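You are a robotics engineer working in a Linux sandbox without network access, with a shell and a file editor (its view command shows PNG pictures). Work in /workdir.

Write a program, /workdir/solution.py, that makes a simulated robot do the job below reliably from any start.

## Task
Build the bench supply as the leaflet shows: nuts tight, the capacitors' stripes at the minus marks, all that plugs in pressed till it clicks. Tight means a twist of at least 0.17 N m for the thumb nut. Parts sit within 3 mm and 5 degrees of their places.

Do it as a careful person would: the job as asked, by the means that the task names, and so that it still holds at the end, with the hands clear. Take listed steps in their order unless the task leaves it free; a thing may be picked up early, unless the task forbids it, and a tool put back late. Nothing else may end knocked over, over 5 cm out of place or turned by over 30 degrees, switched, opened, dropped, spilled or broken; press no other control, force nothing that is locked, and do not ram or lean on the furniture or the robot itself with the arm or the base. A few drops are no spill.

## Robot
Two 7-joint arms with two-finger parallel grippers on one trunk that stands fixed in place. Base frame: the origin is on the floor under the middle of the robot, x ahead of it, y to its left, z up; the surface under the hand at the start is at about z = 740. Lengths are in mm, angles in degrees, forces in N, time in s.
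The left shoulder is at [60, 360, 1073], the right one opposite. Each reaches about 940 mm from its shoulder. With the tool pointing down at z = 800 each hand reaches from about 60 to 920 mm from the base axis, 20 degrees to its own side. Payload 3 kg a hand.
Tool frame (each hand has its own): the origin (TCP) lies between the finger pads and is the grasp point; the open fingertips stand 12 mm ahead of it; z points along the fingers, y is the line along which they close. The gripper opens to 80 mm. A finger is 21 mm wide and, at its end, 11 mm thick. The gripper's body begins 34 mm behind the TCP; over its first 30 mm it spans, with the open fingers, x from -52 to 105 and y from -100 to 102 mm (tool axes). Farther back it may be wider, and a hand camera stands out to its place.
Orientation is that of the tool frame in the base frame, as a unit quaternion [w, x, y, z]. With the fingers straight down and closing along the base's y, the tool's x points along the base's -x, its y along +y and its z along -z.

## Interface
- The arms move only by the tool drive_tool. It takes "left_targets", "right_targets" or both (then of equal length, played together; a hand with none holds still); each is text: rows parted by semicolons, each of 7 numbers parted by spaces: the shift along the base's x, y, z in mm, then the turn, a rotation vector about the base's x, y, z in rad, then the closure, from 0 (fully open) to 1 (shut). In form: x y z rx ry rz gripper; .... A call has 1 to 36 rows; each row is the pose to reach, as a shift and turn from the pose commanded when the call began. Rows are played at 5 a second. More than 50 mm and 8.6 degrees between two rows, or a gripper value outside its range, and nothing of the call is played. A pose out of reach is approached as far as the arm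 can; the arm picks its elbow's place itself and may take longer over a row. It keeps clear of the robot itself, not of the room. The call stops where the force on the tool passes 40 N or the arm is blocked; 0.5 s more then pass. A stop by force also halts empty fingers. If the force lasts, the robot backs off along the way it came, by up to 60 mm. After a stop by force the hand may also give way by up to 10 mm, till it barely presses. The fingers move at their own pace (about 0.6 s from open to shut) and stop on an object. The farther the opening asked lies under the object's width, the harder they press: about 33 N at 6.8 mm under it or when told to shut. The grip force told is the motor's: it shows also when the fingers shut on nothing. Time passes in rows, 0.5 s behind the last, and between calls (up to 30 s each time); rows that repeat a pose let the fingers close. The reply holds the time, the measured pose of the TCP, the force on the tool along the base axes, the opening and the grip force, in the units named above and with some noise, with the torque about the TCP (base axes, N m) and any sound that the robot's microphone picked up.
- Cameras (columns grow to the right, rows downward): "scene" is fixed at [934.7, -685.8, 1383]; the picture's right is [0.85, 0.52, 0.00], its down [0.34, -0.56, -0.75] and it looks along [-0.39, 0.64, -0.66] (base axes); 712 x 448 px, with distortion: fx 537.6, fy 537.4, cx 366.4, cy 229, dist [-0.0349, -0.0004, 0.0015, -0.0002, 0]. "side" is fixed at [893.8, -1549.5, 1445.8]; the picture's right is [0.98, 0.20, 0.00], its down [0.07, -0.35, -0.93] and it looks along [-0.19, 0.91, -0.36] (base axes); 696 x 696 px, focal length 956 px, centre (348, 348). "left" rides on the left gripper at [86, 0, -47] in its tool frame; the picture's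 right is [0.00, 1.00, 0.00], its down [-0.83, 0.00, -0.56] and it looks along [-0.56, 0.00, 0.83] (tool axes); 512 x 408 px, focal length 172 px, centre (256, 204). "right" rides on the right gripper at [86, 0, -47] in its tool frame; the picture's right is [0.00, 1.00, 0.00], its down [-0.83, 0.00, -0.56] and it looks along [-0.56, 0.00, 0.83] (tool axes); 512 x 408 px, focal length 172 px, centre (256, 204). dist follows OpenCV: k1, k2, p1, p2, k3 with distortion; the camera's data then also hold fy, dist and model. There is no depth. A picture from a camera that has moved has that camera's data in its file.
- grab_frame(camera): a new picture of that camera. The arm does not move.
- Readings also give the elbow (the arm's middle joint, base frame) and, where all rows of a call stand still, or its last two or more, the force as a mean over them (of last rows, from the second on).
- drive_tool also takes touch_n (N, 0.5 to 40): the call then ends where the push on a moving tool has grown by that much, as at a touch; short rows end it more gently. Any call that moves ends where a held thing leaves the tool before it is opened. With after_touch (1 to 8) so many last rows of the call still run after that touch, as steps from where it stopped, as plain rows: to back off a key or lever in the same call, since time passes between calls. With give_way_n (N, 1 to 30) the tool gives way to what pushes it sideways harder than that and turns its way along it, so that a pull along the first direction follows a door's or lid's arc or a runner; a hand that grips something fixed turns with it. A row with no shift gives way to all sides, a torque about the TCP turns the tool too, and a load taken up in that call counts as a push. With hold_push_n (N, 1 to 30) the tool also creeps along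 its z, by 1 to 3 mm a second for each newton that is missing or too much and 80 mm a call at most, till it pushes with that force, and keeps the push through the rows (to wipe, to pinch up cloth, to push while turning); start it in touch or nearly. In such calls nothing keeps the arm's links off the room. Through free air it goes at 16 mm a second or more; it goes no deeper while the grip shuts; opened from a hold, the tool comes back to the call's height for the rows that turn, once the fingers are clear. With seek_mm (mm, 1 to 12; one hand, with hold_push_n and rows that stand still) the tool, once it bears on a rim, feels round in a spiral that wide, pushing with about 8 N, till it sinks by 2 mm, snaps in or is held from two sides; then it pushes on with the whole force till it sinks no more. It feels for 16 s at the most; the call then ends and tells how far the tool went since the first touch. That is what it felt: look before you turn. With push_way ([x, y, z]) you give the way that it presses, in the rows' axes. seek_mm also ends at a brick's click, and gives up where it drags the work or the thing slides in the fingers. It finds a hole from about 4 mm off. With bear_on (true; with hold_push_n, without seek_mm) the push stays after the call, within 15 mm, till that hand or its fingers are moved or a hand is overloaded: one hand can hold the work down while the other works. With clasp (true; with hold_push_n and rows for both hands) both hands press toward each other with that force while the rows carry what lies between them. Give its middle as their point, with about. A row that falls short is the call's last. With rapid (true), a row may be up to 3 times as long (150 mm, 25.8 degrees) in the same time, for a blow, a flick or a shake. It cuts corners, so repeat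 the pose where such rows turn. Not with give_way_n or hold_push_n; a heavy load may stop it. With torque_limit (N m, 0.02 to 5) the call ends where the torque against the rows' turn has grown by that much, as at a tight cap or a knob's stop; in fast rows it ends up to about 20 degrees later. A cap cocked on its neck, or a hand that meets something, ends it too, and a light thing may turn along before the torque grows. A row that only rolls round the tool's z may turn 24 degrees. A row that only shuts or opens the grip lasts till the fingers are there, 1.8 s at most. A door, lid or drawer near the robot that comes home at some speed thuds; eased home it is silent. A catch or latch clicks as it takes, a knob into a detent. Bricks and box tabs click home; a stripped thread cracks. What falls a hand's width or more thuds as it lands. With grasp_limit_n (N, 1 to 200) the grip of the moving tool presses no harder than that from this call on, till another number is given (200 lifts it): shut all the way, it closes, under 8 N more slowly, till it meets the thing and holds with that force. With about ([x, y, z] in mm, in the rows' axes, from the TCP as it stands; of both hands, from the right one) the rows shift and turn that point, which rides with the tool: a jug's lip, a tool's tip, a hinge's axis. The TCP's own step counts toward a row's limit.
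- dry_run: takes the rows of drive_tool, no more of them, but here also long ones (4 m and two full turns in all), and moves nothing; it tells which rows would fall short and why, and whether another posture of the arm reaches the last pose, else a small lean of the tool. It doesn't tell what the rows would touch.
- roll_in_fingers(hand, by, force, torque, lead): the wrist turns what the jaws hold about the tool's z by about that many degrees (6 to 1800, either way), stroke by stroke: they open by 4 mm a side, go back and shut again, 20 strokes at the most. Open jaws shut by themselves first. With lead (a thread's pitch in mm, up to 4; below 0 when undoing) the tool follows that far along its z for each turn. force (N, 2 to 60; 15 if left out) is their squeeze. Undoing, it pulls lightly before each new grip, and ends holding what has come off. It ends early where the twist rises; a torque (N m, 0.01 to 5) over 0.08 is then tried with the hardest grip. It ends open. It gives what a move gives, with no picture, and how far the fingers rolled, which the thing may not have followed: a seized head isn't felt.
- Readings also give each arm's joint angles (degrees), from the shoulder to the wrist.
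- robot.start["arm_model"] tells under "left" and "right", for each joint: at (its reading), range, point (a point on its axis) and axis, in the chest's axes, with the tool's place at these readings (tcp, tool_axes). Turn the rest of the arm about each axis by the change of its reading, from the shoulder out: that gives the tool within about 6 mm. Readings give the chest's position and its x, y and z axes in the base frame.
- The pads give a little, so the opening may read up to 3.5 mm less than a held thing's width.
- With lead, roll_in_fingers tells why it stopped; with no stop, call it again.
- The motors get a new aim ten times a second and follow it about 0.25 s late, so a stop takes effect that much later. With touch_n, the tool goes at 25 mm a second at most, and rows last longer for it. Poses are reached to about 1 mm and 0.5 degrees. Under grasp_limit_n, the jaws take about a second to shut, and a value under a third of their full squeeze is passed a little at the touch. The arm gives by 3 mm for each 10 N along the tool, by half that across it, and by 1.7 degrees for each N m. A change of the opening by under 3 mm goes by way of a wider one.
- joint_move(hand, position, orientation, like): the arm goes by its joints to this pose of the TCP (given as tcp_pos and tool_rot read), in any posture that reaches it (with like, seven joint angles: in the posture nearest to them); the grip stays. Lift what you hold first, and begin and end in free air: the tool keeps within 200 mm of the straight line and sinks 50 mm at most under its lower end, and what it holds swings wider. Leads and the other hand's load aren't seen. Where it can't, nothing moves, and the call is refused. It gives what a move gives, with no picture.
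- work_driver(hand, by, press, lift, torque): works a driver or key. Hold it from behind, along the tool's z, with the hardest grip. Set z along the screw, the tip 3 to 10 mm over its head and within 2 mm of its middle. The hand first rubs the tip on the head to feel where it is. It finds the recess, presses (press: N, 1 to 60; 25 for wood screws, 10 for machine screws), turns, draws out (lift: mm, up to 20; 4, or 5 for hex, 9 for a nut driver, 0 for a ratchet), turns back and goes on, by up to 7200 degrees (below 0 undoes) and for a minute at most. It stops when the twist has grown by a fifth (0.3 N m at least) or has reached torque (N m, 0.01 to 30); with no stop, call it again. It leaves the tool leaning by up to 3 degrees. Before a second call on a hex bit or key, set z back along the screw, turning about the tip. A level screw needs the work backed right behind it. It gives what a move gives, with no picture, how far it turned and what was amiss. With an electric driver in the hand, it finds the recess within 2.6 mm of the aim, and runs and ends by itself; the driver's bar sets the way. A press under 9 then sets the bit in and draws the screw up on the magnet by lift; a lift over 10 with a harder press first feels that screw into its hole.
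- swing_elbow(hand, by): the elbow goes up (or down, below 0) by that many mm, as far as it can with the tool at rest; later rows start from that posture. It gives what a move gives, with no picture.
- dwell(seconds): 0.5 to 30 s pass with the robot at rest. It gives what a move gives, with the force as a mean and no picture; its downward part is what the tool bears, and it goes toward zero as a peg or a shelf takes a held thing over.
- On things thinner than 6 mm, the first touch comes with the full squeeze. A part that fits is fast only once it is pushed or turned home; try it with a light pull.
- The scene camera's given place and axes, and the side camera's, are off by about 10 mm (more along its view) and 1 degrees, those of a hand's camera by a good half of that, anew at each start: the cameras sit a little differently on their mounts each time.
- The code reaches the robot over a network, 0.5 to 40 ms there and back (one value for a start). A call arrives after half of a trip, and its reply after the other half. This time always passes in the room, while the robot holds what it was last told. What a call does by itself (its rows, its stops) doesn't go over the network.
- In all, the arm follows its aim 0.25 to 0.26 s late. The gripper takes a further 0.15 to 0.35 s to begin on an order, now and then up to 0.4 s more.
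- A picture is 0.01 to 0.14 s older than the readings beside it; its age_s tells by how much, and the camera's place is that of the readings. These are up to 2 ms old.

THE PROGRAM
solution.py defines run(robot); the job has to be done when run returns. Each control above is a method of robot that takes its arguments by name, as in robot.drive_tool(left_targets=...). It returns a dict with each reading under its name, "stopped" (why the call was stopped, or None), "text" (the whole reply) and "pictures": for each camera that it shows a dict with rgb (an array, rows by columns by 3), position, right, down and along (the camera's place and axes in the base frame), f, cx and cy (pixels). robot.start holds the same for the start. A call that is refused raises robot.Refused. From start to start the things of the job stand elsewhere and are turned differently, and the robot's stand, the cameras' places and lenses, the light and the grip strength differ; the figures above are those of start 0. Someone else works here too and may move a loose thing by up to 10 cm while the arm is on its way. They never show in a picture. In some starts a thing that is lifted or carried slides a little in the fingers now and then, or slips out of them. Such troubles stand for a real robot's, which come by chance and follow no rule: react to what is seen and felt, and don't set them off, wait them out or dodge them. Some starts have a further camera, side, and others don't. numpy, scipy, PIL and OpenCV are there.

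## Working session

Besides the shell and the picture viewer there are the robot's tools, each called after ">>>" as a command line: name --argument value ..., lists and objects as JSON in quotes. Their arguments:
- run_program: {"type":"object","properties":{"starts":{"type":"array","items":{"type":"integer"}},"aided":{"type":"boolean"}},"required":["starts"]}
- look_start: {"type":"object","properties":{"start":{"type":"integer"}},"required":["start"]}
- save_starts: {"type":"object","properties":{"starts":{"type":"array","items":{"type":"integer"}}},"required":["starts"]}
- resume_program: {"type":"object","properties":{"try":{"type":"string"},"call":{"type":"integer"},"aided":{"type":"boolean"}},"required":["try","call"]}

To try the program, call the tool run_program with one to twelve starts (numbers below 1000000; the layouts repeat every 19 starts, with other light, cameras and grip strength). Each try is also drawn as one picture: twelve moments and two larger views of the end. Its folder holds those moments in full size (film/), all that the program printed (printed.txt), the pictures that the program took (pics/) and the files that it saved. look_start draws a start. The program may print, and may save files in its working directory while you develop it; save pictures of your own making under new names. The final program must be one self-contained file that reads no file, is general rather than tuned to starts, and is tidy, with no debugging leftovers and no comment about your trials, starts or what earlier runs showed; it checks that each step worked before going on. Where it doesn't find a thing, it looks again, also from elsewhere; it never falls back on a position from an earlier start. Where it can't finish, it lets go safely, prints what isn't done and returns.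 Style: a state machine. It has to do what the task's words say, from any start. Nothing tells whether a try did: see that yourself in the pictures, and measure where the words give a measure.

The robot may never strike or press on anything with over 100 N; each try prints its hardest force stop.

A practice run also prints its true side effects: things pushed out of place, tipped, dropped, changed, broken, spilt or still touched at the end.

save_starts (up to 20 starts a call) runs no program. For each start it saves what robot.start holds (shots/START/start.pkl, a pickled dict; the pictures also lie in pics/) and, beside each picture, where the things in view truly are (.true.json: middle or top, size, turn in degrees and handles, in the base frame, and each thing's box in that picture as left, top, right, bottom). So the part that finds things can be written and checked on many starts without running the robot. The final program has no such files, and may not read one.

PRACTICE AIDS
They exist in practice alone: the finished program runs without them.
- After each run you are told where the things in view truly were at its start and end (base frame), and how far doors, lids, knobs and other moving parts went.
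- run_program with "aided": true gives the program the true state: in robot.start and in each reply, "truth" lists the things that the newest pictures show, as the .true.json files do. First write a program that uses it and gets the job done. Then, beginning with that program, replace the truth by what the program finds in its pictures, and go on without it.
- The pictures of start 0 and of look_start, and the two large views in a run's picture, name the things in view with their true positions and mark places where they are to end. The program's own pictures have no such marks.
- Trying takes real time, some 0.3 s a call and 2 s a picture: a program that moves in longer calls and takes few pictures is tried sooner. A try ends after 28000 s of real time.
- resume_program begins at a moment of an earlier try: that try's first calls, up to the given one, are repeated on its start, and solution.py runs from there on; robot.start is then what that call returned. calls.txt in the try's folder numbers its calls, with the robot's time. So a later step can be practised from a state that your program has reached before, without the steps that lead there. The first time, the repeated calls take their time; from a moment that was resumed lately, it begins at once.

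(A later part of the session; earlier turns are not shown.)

View /workdir/runs/016_start8/film.png

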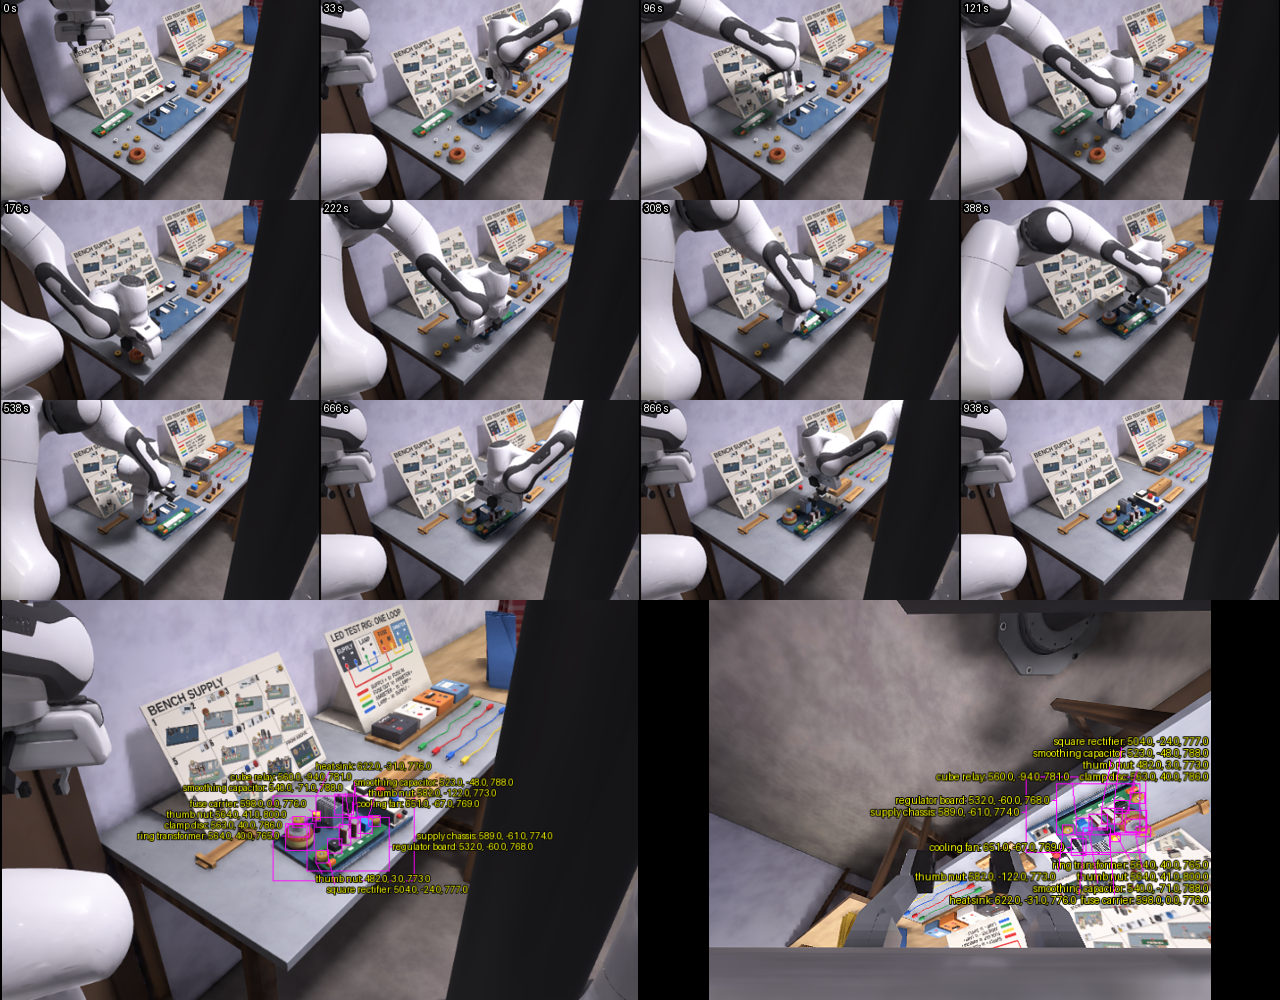

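```bash
cd /workdir && wc -l src/*.py dev/hook.py dev/trace.py && cat dev/lg.sh && cat dev/mk.py
```

```text
  108 src/a_geom.py
  100 src/b_shapes.py
  108 src/c_parts.py
  185 src/d_view.py
  139 src/e_find.py
  127 src/f_arm.py
  124 src/g_bench.py
  163 src/h_plan.py
  375 src/i_job.py
   39 dev/hook.py
   46 dev/trace.py
 1514 total
#!/bin/bash
# compact log view
sed -e 's/stopped in row \([0-9]*\) ([a-z]* hand): the force on the tool changed by as much as was asked; the commanded pose now lies on the row.s line, as far along as the tool got/TOUCH@\1/' -e 's/(the readings are from after the stop)//' -e 's/; the commanded pose is now the measured one//' -e "s/'//g" -e 's/stops so far[^/]*//' -e 's/, push_way: \[0, 0, -1\]//' -e 's/ M\[[^]]*\]//' -e 's/drive //' -e 's/last=//' -e 's/^ *//' "$@" | grep -v '^look' | awk '/^err/{printf " %s",$0;next}{printf "\n%s",$0}' | tr -s ' '
import sys,glob,base64,zlib
s=''.join(open(f).read() for f in sorted(glob.glob('/workdir/src/*.py')))
for a in sys.argv[1:]:
    if a.endswith('.pkl'): s+='\nimport base64,zlib,pickle\nSTATE=pickle.loads(zlib.decompress(base64.b64decode(%r)))\n'%base64.b64encode(zlib.compress(open(a,'rb').read()))
    else: s+='\n'+open(f'/workdir/dev/{a}.py').read()
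open('/workdir/solution.py','w').write(s.rstrip()+'\n')
```

```bash
cd /workdir && cat src/i_job.py
```

```text
# ---------------------------------------------------------------- the job

# Where each hand's camera looks from, in the chassis's frame: x, y, z, yaw from that frame's y, and lean.
VIEWPOINTS = {
    "right": ((190, 60, 190, -90, 0), (200, 90, 200, -50, 10), (230, -80, 250, 0, 0), (250, -210, 170, 0, 0),
              (170, -70, 210, 0, 25), (50, 20, 220, 0, -15), (100, -40, 190, 60, 0), (200, 130, 200, 140, -15),
              (310, 100, 210, 140, -25)),
    "left": ((-230, -120, 250, 0, 0), (-255, -130, 170, 0, 0), (-145, -72, 190, 0, 25), (-5, -60, 190, 0, 0),
             (-60, 90, 220, 0, -20), (-195, 50, 170, 0, 0), (-275, 30, 190, -60, 0), (-145, 10, 190, -90, 0),
             (-145, 110, 190, -130, 0))}
MOST_TROUBLES = 6
TIGHT = 0.25


class State(Enum):
    SURVEY = "survey"
    CHOOSE = "choose"
    SEARCH = "search"
    PICK = "pick"
    CARRY = "carry"
    INSERT = "insert"
    FASTEN = "fasten"
    RELEASE = "release"
    CHECK = "check"
    RECOVER = "recover"
    GIVE_UP = "give_up"
    FINISH = "finish"
    DONE = "done"


class Job:
    """The state machine. Each state is a method that returns the next state or raises Trouble."""

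    def __init__(self, robot):
        self.robot, self.sounds = robot, []
        self.arms = [Arm(robot, side, self.sounds) for side in ("right", "left")]
        self.todo, self.blocked = leaflet_steps(), []
        self.bench = self.plan = self.held = None

    @property
    def arm(self):
        """The arm in use; the other one waits at its home."""
        return self.arms[0]

    def run(self):
        state = State.SURVEY
        while state is not State.DONE:
            try:
                state = getattr(self, state.value)()
            except (Trouble, self.robot.Refused) as trouble:
                print(f"{state.value}: {trouble}")
                state = {State.GIVE_UP: State.FINISH, State.FINISH: State.DONE}.get(state, State.RECOVER)

    # -------- states

    def survey(self):
        """Finds the chassis, then looks all round it with each hand, which also calibrates the cameras."""
        glimpses = [arm.view(self.robot.start) for arm in self.arms]
        for arm in self.arms:
            arm.glide(arm.home)
        pose = find_chassis(glimpses)
        if pose is None:
            pose = find_chassis(self.overviews())
        if pose is None:
            raise Trouble("the chassis is not to be seen")
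        bench = Bench(Thing(CHASSIS, pose))
        views, points = [], []
        for arm in self.arms:
            self.use(arm)
            own = [self.look_from(bench.chassis.pose, *viewpoint) for viewpoint in VIEWPOINTS[arm.side]]
            points.append(self.calibrate(own, bench.chassis))
            views += own
        bench.chassis.pose = fit(CHASSIS, bench.chassis.pose, views)[0]
        bench.leaflet = find_leaflet(np.vstack(points), bench.chassis.pose[:3, 3])
        bench.take_stock(views, SURE)
        self.bench = bench
        return State.CHOOSE

    def choose(self):
        """Plans the next step. A part that is awkward to bring in one go is first put on a free spot."""
        self.plan = None
        if not self.todo:
            return State.FINISH
        step, bench = self.todo[0], self.bench
        if not bench.loose(step.kind):
            return State.SEARCH
        self.plan = self.best_plan([step])
        if step.kind.stands and (self.plan is None or self.plan.score < 0.4) and step.kind is not RING:
            spots = bench.free_spots(bench.loose(step.kind)[0])[:2]
            rests = [Step(step.number, step.kind, CHASSIS, inverse(bench.chassis.pose) @ shift(*spot), 0, Fixing.REST)
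                     for spot in spots]
            detour = None if step.rested else self.best_plan(rests)
            if detour and (self.plan is None or self.plan.end.ease < 0.5 or detour.score > self.plan.score + 0.2):
                self.plan = detour
        if self.plan is None:
            raise Trouble(f"there is no way to take the {step.kind.name}")
        return State.PICK

    def search(self):
        """Looks over the bench again for what has been moved or lost."""
        kind, bench, views = self.todo[0].kind, self.bench, []
        for arm in list(self.arms):
            self.use(arm)
            views += [self.look_from(bench.chassis.pose, *viewpoint) for viewpoint in VIEWPOINTS[arm.side]]
            bench.review(views)
            if bench.loose(kind):
                return State.CHOOSE
        raise Trouble(f"the {kind.name} is not to be found")

    def pick(self):
        """Looks at the part from close by, takes it and lifts it."""
        plan, thing = self.plan, self.plan.thing
        self.use(plan.arm)
        arm = self.arm
        arm.closure = closure_for(plan.pick.opening)
        self.travel(raised(plan.approach, 45))
        pose, sureness = judge(thing.kind, thing.pose, [arm.look()], self.bench.others(thing))
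        if sureness < 0.3:
            self.bench.things.remove(thing)
            raise Trouble(f"the {thing.kind.name} is no longer where it was")
        thing.pose = pose
        if not all(arm.glide(raised(plan.approach, height), stride=stride, touch_n=5)
                   for height, stride in ((4, 8), (0, 3))):
            self.blocked.append(plan.approach)
            raise Trouble(f"something is in the way to the {thing.kind.name}")
        arm.set_opening(0, grasp_limit_n=200)
        if not self.grips():
            raise Trouble(f"the fingers did not get the {thing.kind.name}")
        x, _, z = (inverse(arm.pose) @ thing.pose @ plan.grasp)[:3, 3]
        self.held = shift(x, 0, z) @ inverse(plan.grasp)
        if abs(pose[2, 3] - TABLE) < 1:
            self.bench.cleared.append(pose[:3, 3])
        if not arm.glide(raised(arm.pose, 8 - thing.kind.skin[:, 2].min()), stride=5):
            raise Trouble(f"the {thing.kind.name} did not come up")
        return State.CARRY

    def carry(self):
        """Brings the part over its seat and looks at both."""
        step = self.plan.step
        self.travel(raised(self.goal(), step.entry + 25))
        view = self.arm.look()
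        self.check_hold(view)
        if step.fixing is not Fixing.REST:
            self.check_base(view)
        return State.INSERT

    def insert(self):
        """Lowers the part into its seat, feeling for the way in where it lands on a rim."""
        arm, step = self.arm, self.plan.step
        for height, stride in ((8, 6), (4, 2), (1.5, 2)):
            arm.glide(raised(self.goal(), step.entry + height), stride=stride, touch_n=4)
        heard = len(self.sounds)
        arm.glide(raised(self.goal(), -4), stride=2, touch_n=4)
        if step.fixing is Fixing.REST:
            return State.RELEASE

        def clicked():
            return self.sounds[heard:][-1:] == ["snap"]

        if not clicked():
            arm.press(9)
        if not clicked() and self.height() > step.entry - 3:
            arm.press(10, seek_mm=4)
        for force in (14, 20) if step.fixing is Fixing.PLUG and self.height() < step.entry - 3 else ():
            if not clicked():
                arm.press(force)
        seated = {Fixing.PLUG: clicked() or (step.kind is FAN and self.height() < 1.5),
                  Fixing.STACK: self.height() < 2.5, Fixing.SCREW: self.height() < 10}[step.fixing]
        if not (seated and self.grips()):
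            raise Trouble(f"the {step.kind.name} did not go in")
        return State.FASTEN if step.fixing is Fixing.SCREW else State.RELEASE

    def fasten(self):
        """Spins the nut down with a light grip, stroke by stroke, then tightens it with a hard one."""
        arm, seat = self.arm, self.base().pose @ self.plan.step.seat
        height, snug = max(self.height(), 0), False
        seat[:2, 3] = (arm.pose @ self.held)[:2, 3]
        self.held = None
        for _ in range(20):
            start = shift(*seat[:3, 3] + (height + 23) * UP) @ pointing_down(0)
            start = start @ turn("z", -arm.easy_yaw(start) - 140)
            arm.set_opening(33)
            if not arm.drive(arm.line(arm.pose, start, turning=22), rapid=True):
                raise Trouble("the hand cannot turn round the nut")
            arm.set_opening(0, grasp_limit_n=200 if snug else 12)
            if not self.grips():
                raise Trouble("the nut is not on its stud")
            angles = np.arange(2, 61, 2) if snug else np.arange(22, 287, 22)
            arm.drive([arm.pose @ shift(z=a / 360) @ turn("z", a) for a in angles], torque_limit=TIGHT if snug else 0.1)
            resisted = "torque grew" in arm.text
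            if snug and resisted:
                return State.RELEASE
            height, snug = max(height - angles[-1] / 360, 0), resisted
        raise Trouble("the nut does not get tight")

    def release(self):
        """Lets go and draws the hand up."""
        arm, plan = self.arm, self.plan
        resting = plan.step.fixing is Fixing.REST
        plan.thing.pose = arm.pose @ self.held if resting else self.base().pose @ plan.seat
        self.held = None
        arm.set_opening(plan.end.opening)
        arm.glide(raised(arm.pose, 10), stride=5)
        arm.glide(raised(arm.pose, 30))
        return State.CHECK

    def check(self):
        """Looks whether the part sits where it should."""
        step, thing, bench = self.plan.step, self.plan.thing, self.bench
        view = self.arm.look()
        if step.fixing is Fixing.REST:
            thing.pose = placed(*thing.pose[:2, 3], TABLE, yaw_of(thing.pose))
            self.todo[0].rested = True
            return State.CHOOSE
        pose, sureness = judge(thing.kind, thing.pose, [view], bench.others(thing))
        thing.base = self.base()
        self.todo.remove(step)
        return State.CHOOSE

    def recover(self):
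        """Backs off after trouble, and goes on with the part still in hand or else from a new look."""
        self.todo[0].troubles += 1
        if self.todo[0].troubles > MOST_TROUBLES:
            return State.GIVE_UP
        if self.bench is None:
            return State.SURVEY
        arm = self.arm
        if self.held is not None and self.grips():
            arm.glide(raised(arm.pose, max(self.plan.step.entry + 5 - self.height(), 2)), stride=4)
            return State.CARRY
        if self.held is not None:
            self.bench.things.remove(self.plan.thing)
        self.held = None
        if self.plan:
            arm.set_opening(self.plan.pick.opening)
        arm.glide(raised(arm.pose, 40), stride=10)
        return State.SEARCH

    def give_up(self):
        """Puts down what the hand holds."""
        if self.held is not None and self.grips():
            arm, thing = self.arm, self.plan.thing
            spot = self.bench.free_spots(thing)[0]
            goal = placed(*spot, yaw_of(arm.pose @ self.held)) @ inverse(self.held)
            self.travel(raised(goal, 50))
            arm.glide(raised(goal, -5), stride=3, touch_n=4)
            self.held = None
            arm.set_opening(self.plan.end.opening)
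        return State.FINISH

    def finish(self):
        """Tells what is not done, and takes the hand away."""
        for step in self.todo:
            print(f"not done: step {step.number}, the {step.kind.name} that {step.fixing.value}")
        self.travel(self.arm.home)
        return State.DONE

    # -------- moving

    def use(self, arm):
        """Only one arm is over the bench at a time."""
        if arm is not self.arm:
            self.travel(self.arm.home)
            self.arms = self.arms[::-1]

    def travel(self, goal):
        """Goes up, across and down to the goal, as low as is clear of everything."""
        arm, goals = self.arm, [goal]
        if self.bench:
            load, thing = np.vstack([finger.skin(100.0) for finger in fingers(round(arm.opening))[:2]]), None
            if self.held is not None:
                thing = self.plan.thing
                load = np.vstack([load, carry(self.held, thing.kind.skin)])
            obstacles = self.bench.obstacles(thing)
            for height in TABLE + np.arange(60, 300, 12):
                start, end = (raised(pose, max(height - pose[2, 3], 0)) for pose in (arm.pose, goal))
                if all(self.bench.passes(pose, load, obstacles) for pose in [start] + arm.line(start, end)):
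                    break
            goals = [pose for pose, near in ((start, arm.pose), (end, goal)) if distance(pose, near) > 1] + goals
        if not arm.glide(*goals):
            raise Trouble("the arm was stopped on its way")

    def best_plan(self, steps):
        """The best plan for one of these steps that the arm can really follow."""
        for thorough in (False, True):
            found = [plan for step in steps for thing in self.bench.loose(step.kind)
                     for plan in plans(self.bench, self.arms, thing, step, thorough)
                     if not any(distance(plan.approach, pose) < 6 and angle(plan.approach, pose) < 12
                                for pose in self.blocked)]
            tried = []
            for plan in sorted(found, key=lambda plan: -plan.score):
                end = self.bench.all(plan.step.base)[0].pose @ plan.seat @ plan.grasp
                if len(tried) > 15 or any(angle(plan.approach, a) < 5 and angle(end, b) < 60 for a, b in tried):
                    continue
                tried.append((plan.approach, end))
                over, above = raised(plan.approach, 90), raised(end, 90)
                if plan.arm.reaches([over, plan.approach, over, above, end]):
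                    return plan
        return None

    # -------- looking and feeling

    def look_from(self, frame, x, y, z, yaw, lean):
        """A picture with the camera at this place in the frame, facing yaw from the frame's y."""
        self.arm.closure = 0.0
        tool = frame @ shift(x, y, z) @ pointing_down(90 + yaw, lean) @ shift(*-CAMERA)
        if distance(tool, self.arm.pose) > 0 and self.arm.pose[2, 3] < TABLE + 100:
            self.arm.glide(raised(self.arm.pose, TABLE + 120 - self.arm.pose[2, 3]))
        self.arm.glide(tool)
        return self.arm.look()

    def overviews(self):
        """Pictures from high above the bench, one after the other."""
        for y, yaw in itertools.product((0, -200, 200), (-45, -90)):
            yield self.look_from(shift(z=TABLE), 450, y, 330, yaw, 0)

    def calibrate(self, views, chassis):
        """Learns the mount and the colour cast of the camera in use; returns the points found on the way."""
        arm = self.arm
        for view in views:
            view.remount(np.eye(4))
            view.bench_colour = np.zeros(3)
        mount, points = calibrate(views)
        for view in views:
            view.remount(mount)
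        chassis.pose = fit(CHASSIS, chassis.pose, views, reaches=(8, 6, 4, 3, 2))[0]
        arm.mount = mount @ refine_mount(views, chassis)
        for view in views:
            view.remount(arm.mount)
        around = np.vstack([rectangle((300 + gap, 190 + gap), 0)[:, :3] for gap in (0, 20, 40)])
        arm.bench_colour = np.median(colour_of(carry(chassis.pose, around), views, [chassis])[0], axis=0)
        for view in views:
            view.bench_colour = arm.bench_colour
        return points

    def base(self):
        return self.bench.all(self.plan.step.base)[0]

    def goal(self):
        """The tool's pose at which the part in hand sits in its seat."""
        return self.base().pose @ self.plan.seat @ inverse(self.held)

    def height(self):
        """How far the part in hand is above its seat."""
        return (self.arm.pose @ self.held)[2, 3] - (self.base().pose @ self.plan.seat)[2, 3]

    def grips(self):
        return self.arm.closure == 1 and -4 < self.arm.opening - self.plan.grip.width < 3

    def check_hold(self, view):
        """Sees how the part lies in the fingers."""
        arm, thing = self.arm, self.plan.thing
        if not self.grips():
            raise Trouble(f"the {thing.kind.name} is no longer in the fingers")
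        others, believed = self.bench.others(thing), arm.pose @ self.held
        level = placed(*believed[:3, 3], heading_of(arm.pose)[0])
        pose, share = fit(thing.kind, believed, [view], others, (3, 0.7, 0, 0, 0, 2 * (thing.kind.period == 360)), level)
        slid, slid_share = fit(thing.kind, believed, [view], others, (6, 0.7, 6, 0, 10, 2), arm.pose)
        if slid_share > share + 0.15 and distance(slid, believed) > 2.5:
            pose = slid
        thing.pose, self.held = pose, inverse(arm.pose) @ pose

    def check_base(self, view):
        """Sees where the chassis stands now, and the board or panel on it if the part is to go there."""
        bench, base = self.bench, self.base()
        pose, share = fit(CHASSIS, bench.chassis.pose, [view], bench.others(bench.chassis))
        if share < 0.35:
            raise Trouble("the chassis is no longer where it was")
        bench.move(bench.chassis, pose)
        if base is not bench.chassis:
            bench.move(base, fit(base.kind, base.pose, [view], bench.others(base), (1, 1, 0, 0, 0, 0.6))[0])


def run(robot):
    Job(robot).run()
```

```bash
cd /workdir && cat src/f_arm.py src/h_plan.py
```

```text
# ---------------------------------------------------------------- an arm

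CAMERA = np.array([86.0, 0.0, -47.0])
MOST_ROWS = 36
DOWN = [0, 0, -1]


class Trouble(Exception):
    """Something did not go as it should."""


def tip_depth(lean):
    """How far the lowest corner of the fingertips is under the TCP."""
    return 12 * math.cos(math.radians(lean)) + 10.5 * abs(math.sin(math.radians(lean)))


def closure_for(opening):
    return float(np.clip(1 - opening / 80, 0, 1))


def steps_for(way, stride, turning=8.0):
    return max(np.linalg.norm(way[:3]) / stride, np.linalg.norm(way[3:]) / turning)


def eased(steps):
    """The shares of a way of so many full steps at which the rows lie, slow at both ends."""
    count = math.ceil(steps) + 2 if steps > 2 else math.ceil(1.5 * steps + 0.01)
    speeds = np.minimum(np.minimum(np.arange(count), np.arange(count)[::-1]) + 1, 3)
    return np.cumsum(speeds) / speeds.sum()


class Arm:
    """One arm with its hand and camera. Every move is worked out from the measured pose."""

    def __init__(self, robot, side, sounds):
        self.robot, self.side, self.sounds = robot, side, sounds
        self.outward = 1 if side == "left" else -1
        self.shoulder = np.array([60.0, 360.0 * self.outward, 1073.0])
        self.home = shift(350, 400 * self.outward, 1050) @ pointing_down(0)
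        self.mount, self.bench_colour = np.eye(4), np.zeros(3)
        self.read(robot.start)
        self.closure = 0.0

    def read(self, reply):
        w, x, y, z = reply[self.side + "_tool_rot"]
        self.pose = shift(*reply[self.side + "_tcp_pos"])
        self.pose[:3, :3] = Rotation.from_quat([x, y, z, w]).as_matrix()
        self.opening = reply[self.side + "_opening"]
        self.force = np.array(reply[self.side + "_wrist_force"])
        self.text, self.stopped = reply.get("text", ""), reply.get("stopped")
        self.sounds += re.findall(r"\b(snap|pop|crack)\b", " ".join(re.findall("heard:.*", self.text)))

    def to_wrist(self, pose):
        """The way from the shoulder to the wrist, with the tool at this pose."""
        return pose[:3, 3] - 207 * pose[:3, 2] - self.shoulder

    def spare_reach(self, pose):
        """How much farther the arm could stretch at this pose of the tool."""
        way = self.to_wrist(pose) @ pose[:3, :3]
        middle = 45 * self.outward
        roll = math.radians(middle + np.clip(wrap(math.degrees(math.atan2(way[1], -way[0])) - middle), -162, 162))
        return 719 - float(np.linalg.norm(way - 88 * np.array([-math.cos(roll), math.sin(roll), 0])))

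    def easy_yaw(self, pose):
        """The yaw at which the last joint is in the middle of its range, with the tool here."""
        way = self.to_wrist(pose)
        return math.degrees(math.atan2(way[1], way[0])) - 45 * self.outward

    def spare_turn(self, pose):
        return 164 - abs(wrap(heading_of(pose)[0] - self.easy_yaw(pose)))

    def stance(self, pose):
        """A pose as x, y, z, yaw and lean, the yaw counted the way round that the last joint allows."""
        (yaw, lean), easy = heading_of(pose), self.easy_yaw(pose)
        return np.array([*pose[:3, 3], easy + wrap(yaw - easy), lean])

    def line(self, start, goal, stride=40.0, turning=8.0):
        """The rows from start to goal."""
        first, way = self.stance(start), self.stance(goal) - self.stance(start)
        shares = eased(max(steps_for(way, stride, turning), angle(start, goal) / turning))
        if np.abs(way[3:]).max() < 20:
            return [between(start, goal, share) for share in shares]
        return [shift(*v[:3]) @ pointing_down(*v[3:]) for v in first + shares[:-1, None] * way] + [goal]

    def rows(self, poses, closures=None):
        closures = closures or [self.closure] * len(poses)
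        rows = [[*(pose[:3, 3] - self.pose[:3, 3]), *twist(self.pose, pose), closure]
                for pose, closure in zip(poses, closures)]
        return {self.side + "_targets": "; ".join(" ".join(f"{value:.4f}" for value in row) for row in rows)}

    def reaches(self, goals):
        """Whether the arm could go through the goals in straight lines."""
        legs = [self.line(*ends) for ends in zip([self.pose, *goals], goals)]
        poses = [row for leg in legs for row in leg[::-8][::-1]]
        try:
            return "fall short" not in self.robot.dry_run(**self.rows(poses))["text"]
        except self.robot.Refused:
            return False

    def drive(self, poses, closures=None, **options):
        """Plays the poses as rows; tells whether they ran to their end."""
        for first in range(0, len(poses), MOST_ROWS):
            self.read(self.robot.drive_tool(**self.rows(poses[first:first + MOST_ROWS], closures), **options))
            if self.stopped or "out of reach" in self.text:
                return False
        return True

    def glide(self, *goals, stride=40.0, **options):
        """Goes through the goals in straight lines; tells whether it got to the last."""
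        rows = [row for ends in zip([self.pose, *goals], goals) for row in self.line(*ends, stride)]
        return self.drive(rows if options else rows + rows[-1:], **options)

    def press(self, force, **options):
        """Presses straight down with this force, and lets off again."""
        self.drive([self.pose] * 2, hold_push_n=force, push_way=DOWN, **options)

    def set_opening(self, opening, **options):
        self.closure = closure_for(opening)
        self.drive([self.pose] * 2, **options)

    def view(self, reply):
        return View(reply["pictures"][self.side], self.pose, self.opening, self.mount, self.bench_colour)

    def look(self):
        return self.view(self.robot.grab_frame(camera=self.side))


# ---------------------------------------------------------------- the leaflet's steps, and how to take hold

@dataclass
class Grip:
    """Where the fingers take a part: how low their tips reach, its width there, and the hand's yaws.

    With a skew the hand comes at that angle to the part, which turns as the fingers shut.
    """
    tip: float
    width: float
    yaws: tuple = None
    at: tuple = (0, 0)
    leans: tuple = (0, -10, 10, -17, 17, -24, 24, -31, -38, -45)
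    cost: float = 0.0
    skew: float = 0.0

    def pose(self, yaw, lean):
        return shift(*self.at, self.tip + tip_depth(lean)) @ pointing_down(yaw, lean)


ACROSS, ALONG = (0, 180), (90, -90)
FLAT = (-38, -45, -52, -59)
GRIPS = {
    SPACER: [Grip(3, 14), Grip(7, 14, cost=0.15)],
    RING: [Grip(19.5, 58.4, leans=(0,))],
    DISC: [Grip(5, 17.4)],
    BOARD: [Grip(3.5, 20, ALONG, (-78, -25), (0, 10, -10))],
    NUT: [Grip(9.5, 24)],
    CAPACITOR: [Grip(15, 21.8), Grip(24, 21.8, cost=0.1)],
    RELAY: [Grip(5, 25.6, ACROSS)],
    RECTIFIER: [Grip(3, 21.4, ACROSS)],
    SINK: [Grip(24, 49.8, ACROSS)],
    FUSE: [Grip(2.5, 16.4)],
    FAN: [Grip(24, 12, ALONG), Grip(24, 41, ACROSS), Grip(29, 41, ACROSS, leans=FLAT, cost=0.05),
          *[Grip(27, 12, (yaw,), (0, yaw / 10), FLAT, 0.1, skew) for yaw in ALONG for skew in (0, -12, 12, -24, 24)]],
    PANEL: [Grip(34, 19, ACROSS, (0, 60.6))],
    METER: [Grip(tip, width, yaws, cost=cost) for tip, cost in ((18.5, 0), (22, 0.15))
            for width, yaws in ((42.7, ALONG), (37, ACROSS))],
    RED_KNOB: [Grip(3, 20.2), Grip(8, 20.2, cost=0.1)],
    BLUE_KNOB: [Grip(3, 20.2), Grip(8, 20.2, cost=0.1)],
}


class Fixing(Enum):
    REST = "stands loose on the bench"
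    STACK = "slides down a stud"
    SCREW = "is screwed down a stud"
    PLUG = "is pressed in till it clicks"


@dataclass(eq=False)
class Step:
    """A part's seat on its base, how far above the seat it begins to enter, and what holds it there."""
    number: int
    kind: Kind
    base: Kind
    seat: np.ndarray
    entry: float
    fixing: Fixing
    troubles: int = 0
    rested: bool = False

    @property
    def any_turn(self):
        return self.fixing is Fixing.REST or (self.kind.period == 0 and self.kind is not CAPACITOR)


def leaflet_steps():
    return [
        *[Step(2, SPACER, CHASSIS, shift(*at, 9), 33, Fixing.STACK) for at in SHORT_STUDS],
        Step(2, RING, CHASSIS, shift(*TALL_STUD, 10), 59, Fixing.STACK),
        Step(3, BOARD, CHASSIS, shift(-37, -43, 23), 19, Fixing.STACK),
        Step(3, DISC, CHASSIS, shift(*TALL_STUD, 40), 29, Fixing.STACK),
        *[Step(4, NUT, CHASSIS, shift(*at, 25), 17, Fixing.SCREW) for at in SHORT_STUDS],
        Step(4, NUT, CHASSIS, shift(*TALL_STUD, 52), 17, Fixing.SCREW),
        *[Step(5, CAPACITOR, BOARD, shift(x, 0, 10), 7, Fixing.PLUG) for x in SOCKETS[1:3]],
        Step(6, RELAY, BOARD, shift(SOCKETS[3], 0, 10), 7, Fixing.PLUG),
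        Step(6, RECTIFIER, BOARD, shift(SOCKETS[0], 0, 10), 7, Fixing.PLUG),
        Step(7, FUSE, CHASSIS, shift(*FUSE_HOLDER, 43), 27, Fixing.PLUG),
        Step(7, SINK, CHASSIS, shift(*SINK_SEAT, 17), 7, Fixing.PLUG),
        Step(7, FAN, CHASSIS, shift(*FAN_SLOT, 9), 13, Fixing.PLUG),
        Step(8, PANEL, CHASSIS, shift(101, 0, 9), 8, Fixing.PLUG),
        Step(9, METER, PANEL, shift(*WINDOW, 27), 16, Fixing.PLUG),
        Step(10, RED_KNOB, PANEL, shift(*SHAFTS[0], 46), 10, Fixing.PLUG),
        Step(10, BLUE_KNOB, PANEL, shift(*SHAFTS[1], 46), 10, Fixing.PLUG),
    ]


@dataclass
class Hold:
    """A pose of the hand on a part: how comfortable it is, up to 1, and how wide the fingers can open."""
    yaw: float
    stance: np.ndarray
    ease: float
    opening: float


@dataclass
class Plan:
    """One way to carry a part to the seat of a step."""
    score: float
    step: Step
    arm: Arm
    thing: Thing
    grip: Grip
    lean: float
    pick: Hold
    end: Hold

    @property
    def grasp(self):
        """The tool's pose on the part while it is carried."""
        return self.grip.pose(self.pick.yaw, self.lean)

    @property
    def approach(self):
        """The tool's pose in the room as the fingers shut."""
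        return self.thing.pose @ self.grip.pose(self.pick.yaw + self.grip.skew, self.lean)

    @property
    def seat(self):
        """The part's pose on its base, with the turn that it gets there."""
        return self.step.seat @ turn("z", self.end.yaw - self.pick.yaw)


def good_holds(bench, arm, tools, width, obstacles):
    """Those of the tool's poses, given by yaw, that the arm reaches without touching anything."""
    holds = []
    for yaw, tool in tools.items():
        reach, options = min(1.0, arm.spare_reach(tool) / 25, (arm.spare_turn(tool) + 15) / 30), []
        for play in (6, 4, 2.5) if reach > 0 else ():
            room = bench.room(tool, width + 2 * play, obstacles, 10.0)
            if room > 1:
                options.append((min(reach, (room - 1) / 7) - 0.04 * (6 - play), width + 2 * play))
            if not -3 < room < 8:
                break
        if options:
            holds.append(Hold(yaw, arm.stance(tool), *max(options)))
    return holds


def plans(bench, arms, thing, step, thorough=False):
    """The ways to carry the thing to the step's seat, the best first."""
    found, obstacles = [], bench.obstacles(thing)
    goal = bench.all(step.base)[0].pose @ step.seat
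    choices = [(grip.cost + 0.006 * abs(lean), grip, lean) for grip in GRIPS[thing.kind] for lean in grip.leans]
    for (cost, grip, lean), arm in itertools.product(sorted(choices, key=lambda choice: choice[0]), arms):
        if not thorough and any(plan.score > 0.95 - cost for plan in found):
            break
        span = grip.width + 41 * abs(math.sin(math.radians(grip.skew)))
        tools = {yaw: thing.pose @ grip.pose(yaw + grip.skew, lean) for yaw in grip.yaws or range(0, 360, 10)}
        picks = good_holds(bench, arm, tools, span, obstacles)
        yaws = range(0, 360, 15) if step.any_turn and picks else [pick.yaw for pick in picks]
        ends = good_holds(bench, arm, {yaw: goal @ grip.pose(yaw, lean) for yaw in yaws}, grip.width, obstacles)
        now = arm.stance(arm.pose)
        for pick, end in itertools.product(picks, ends):
            if step.any_turn or pick.yaw == end.yaw:
                effort = steps_for(pick.stance - now, 40) + steps_for(end.stance - pick.stance, 40)
                score = min(pick.ease, end.ease) + 0.1 * (pick.ease + end.ease - 2) - cost - 0.002 * effort
                found.append(Plan(score, step, arm, thing, grip, lean, pick, end))
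    return sorted(found, key=lambda plan: -plan.score)
```

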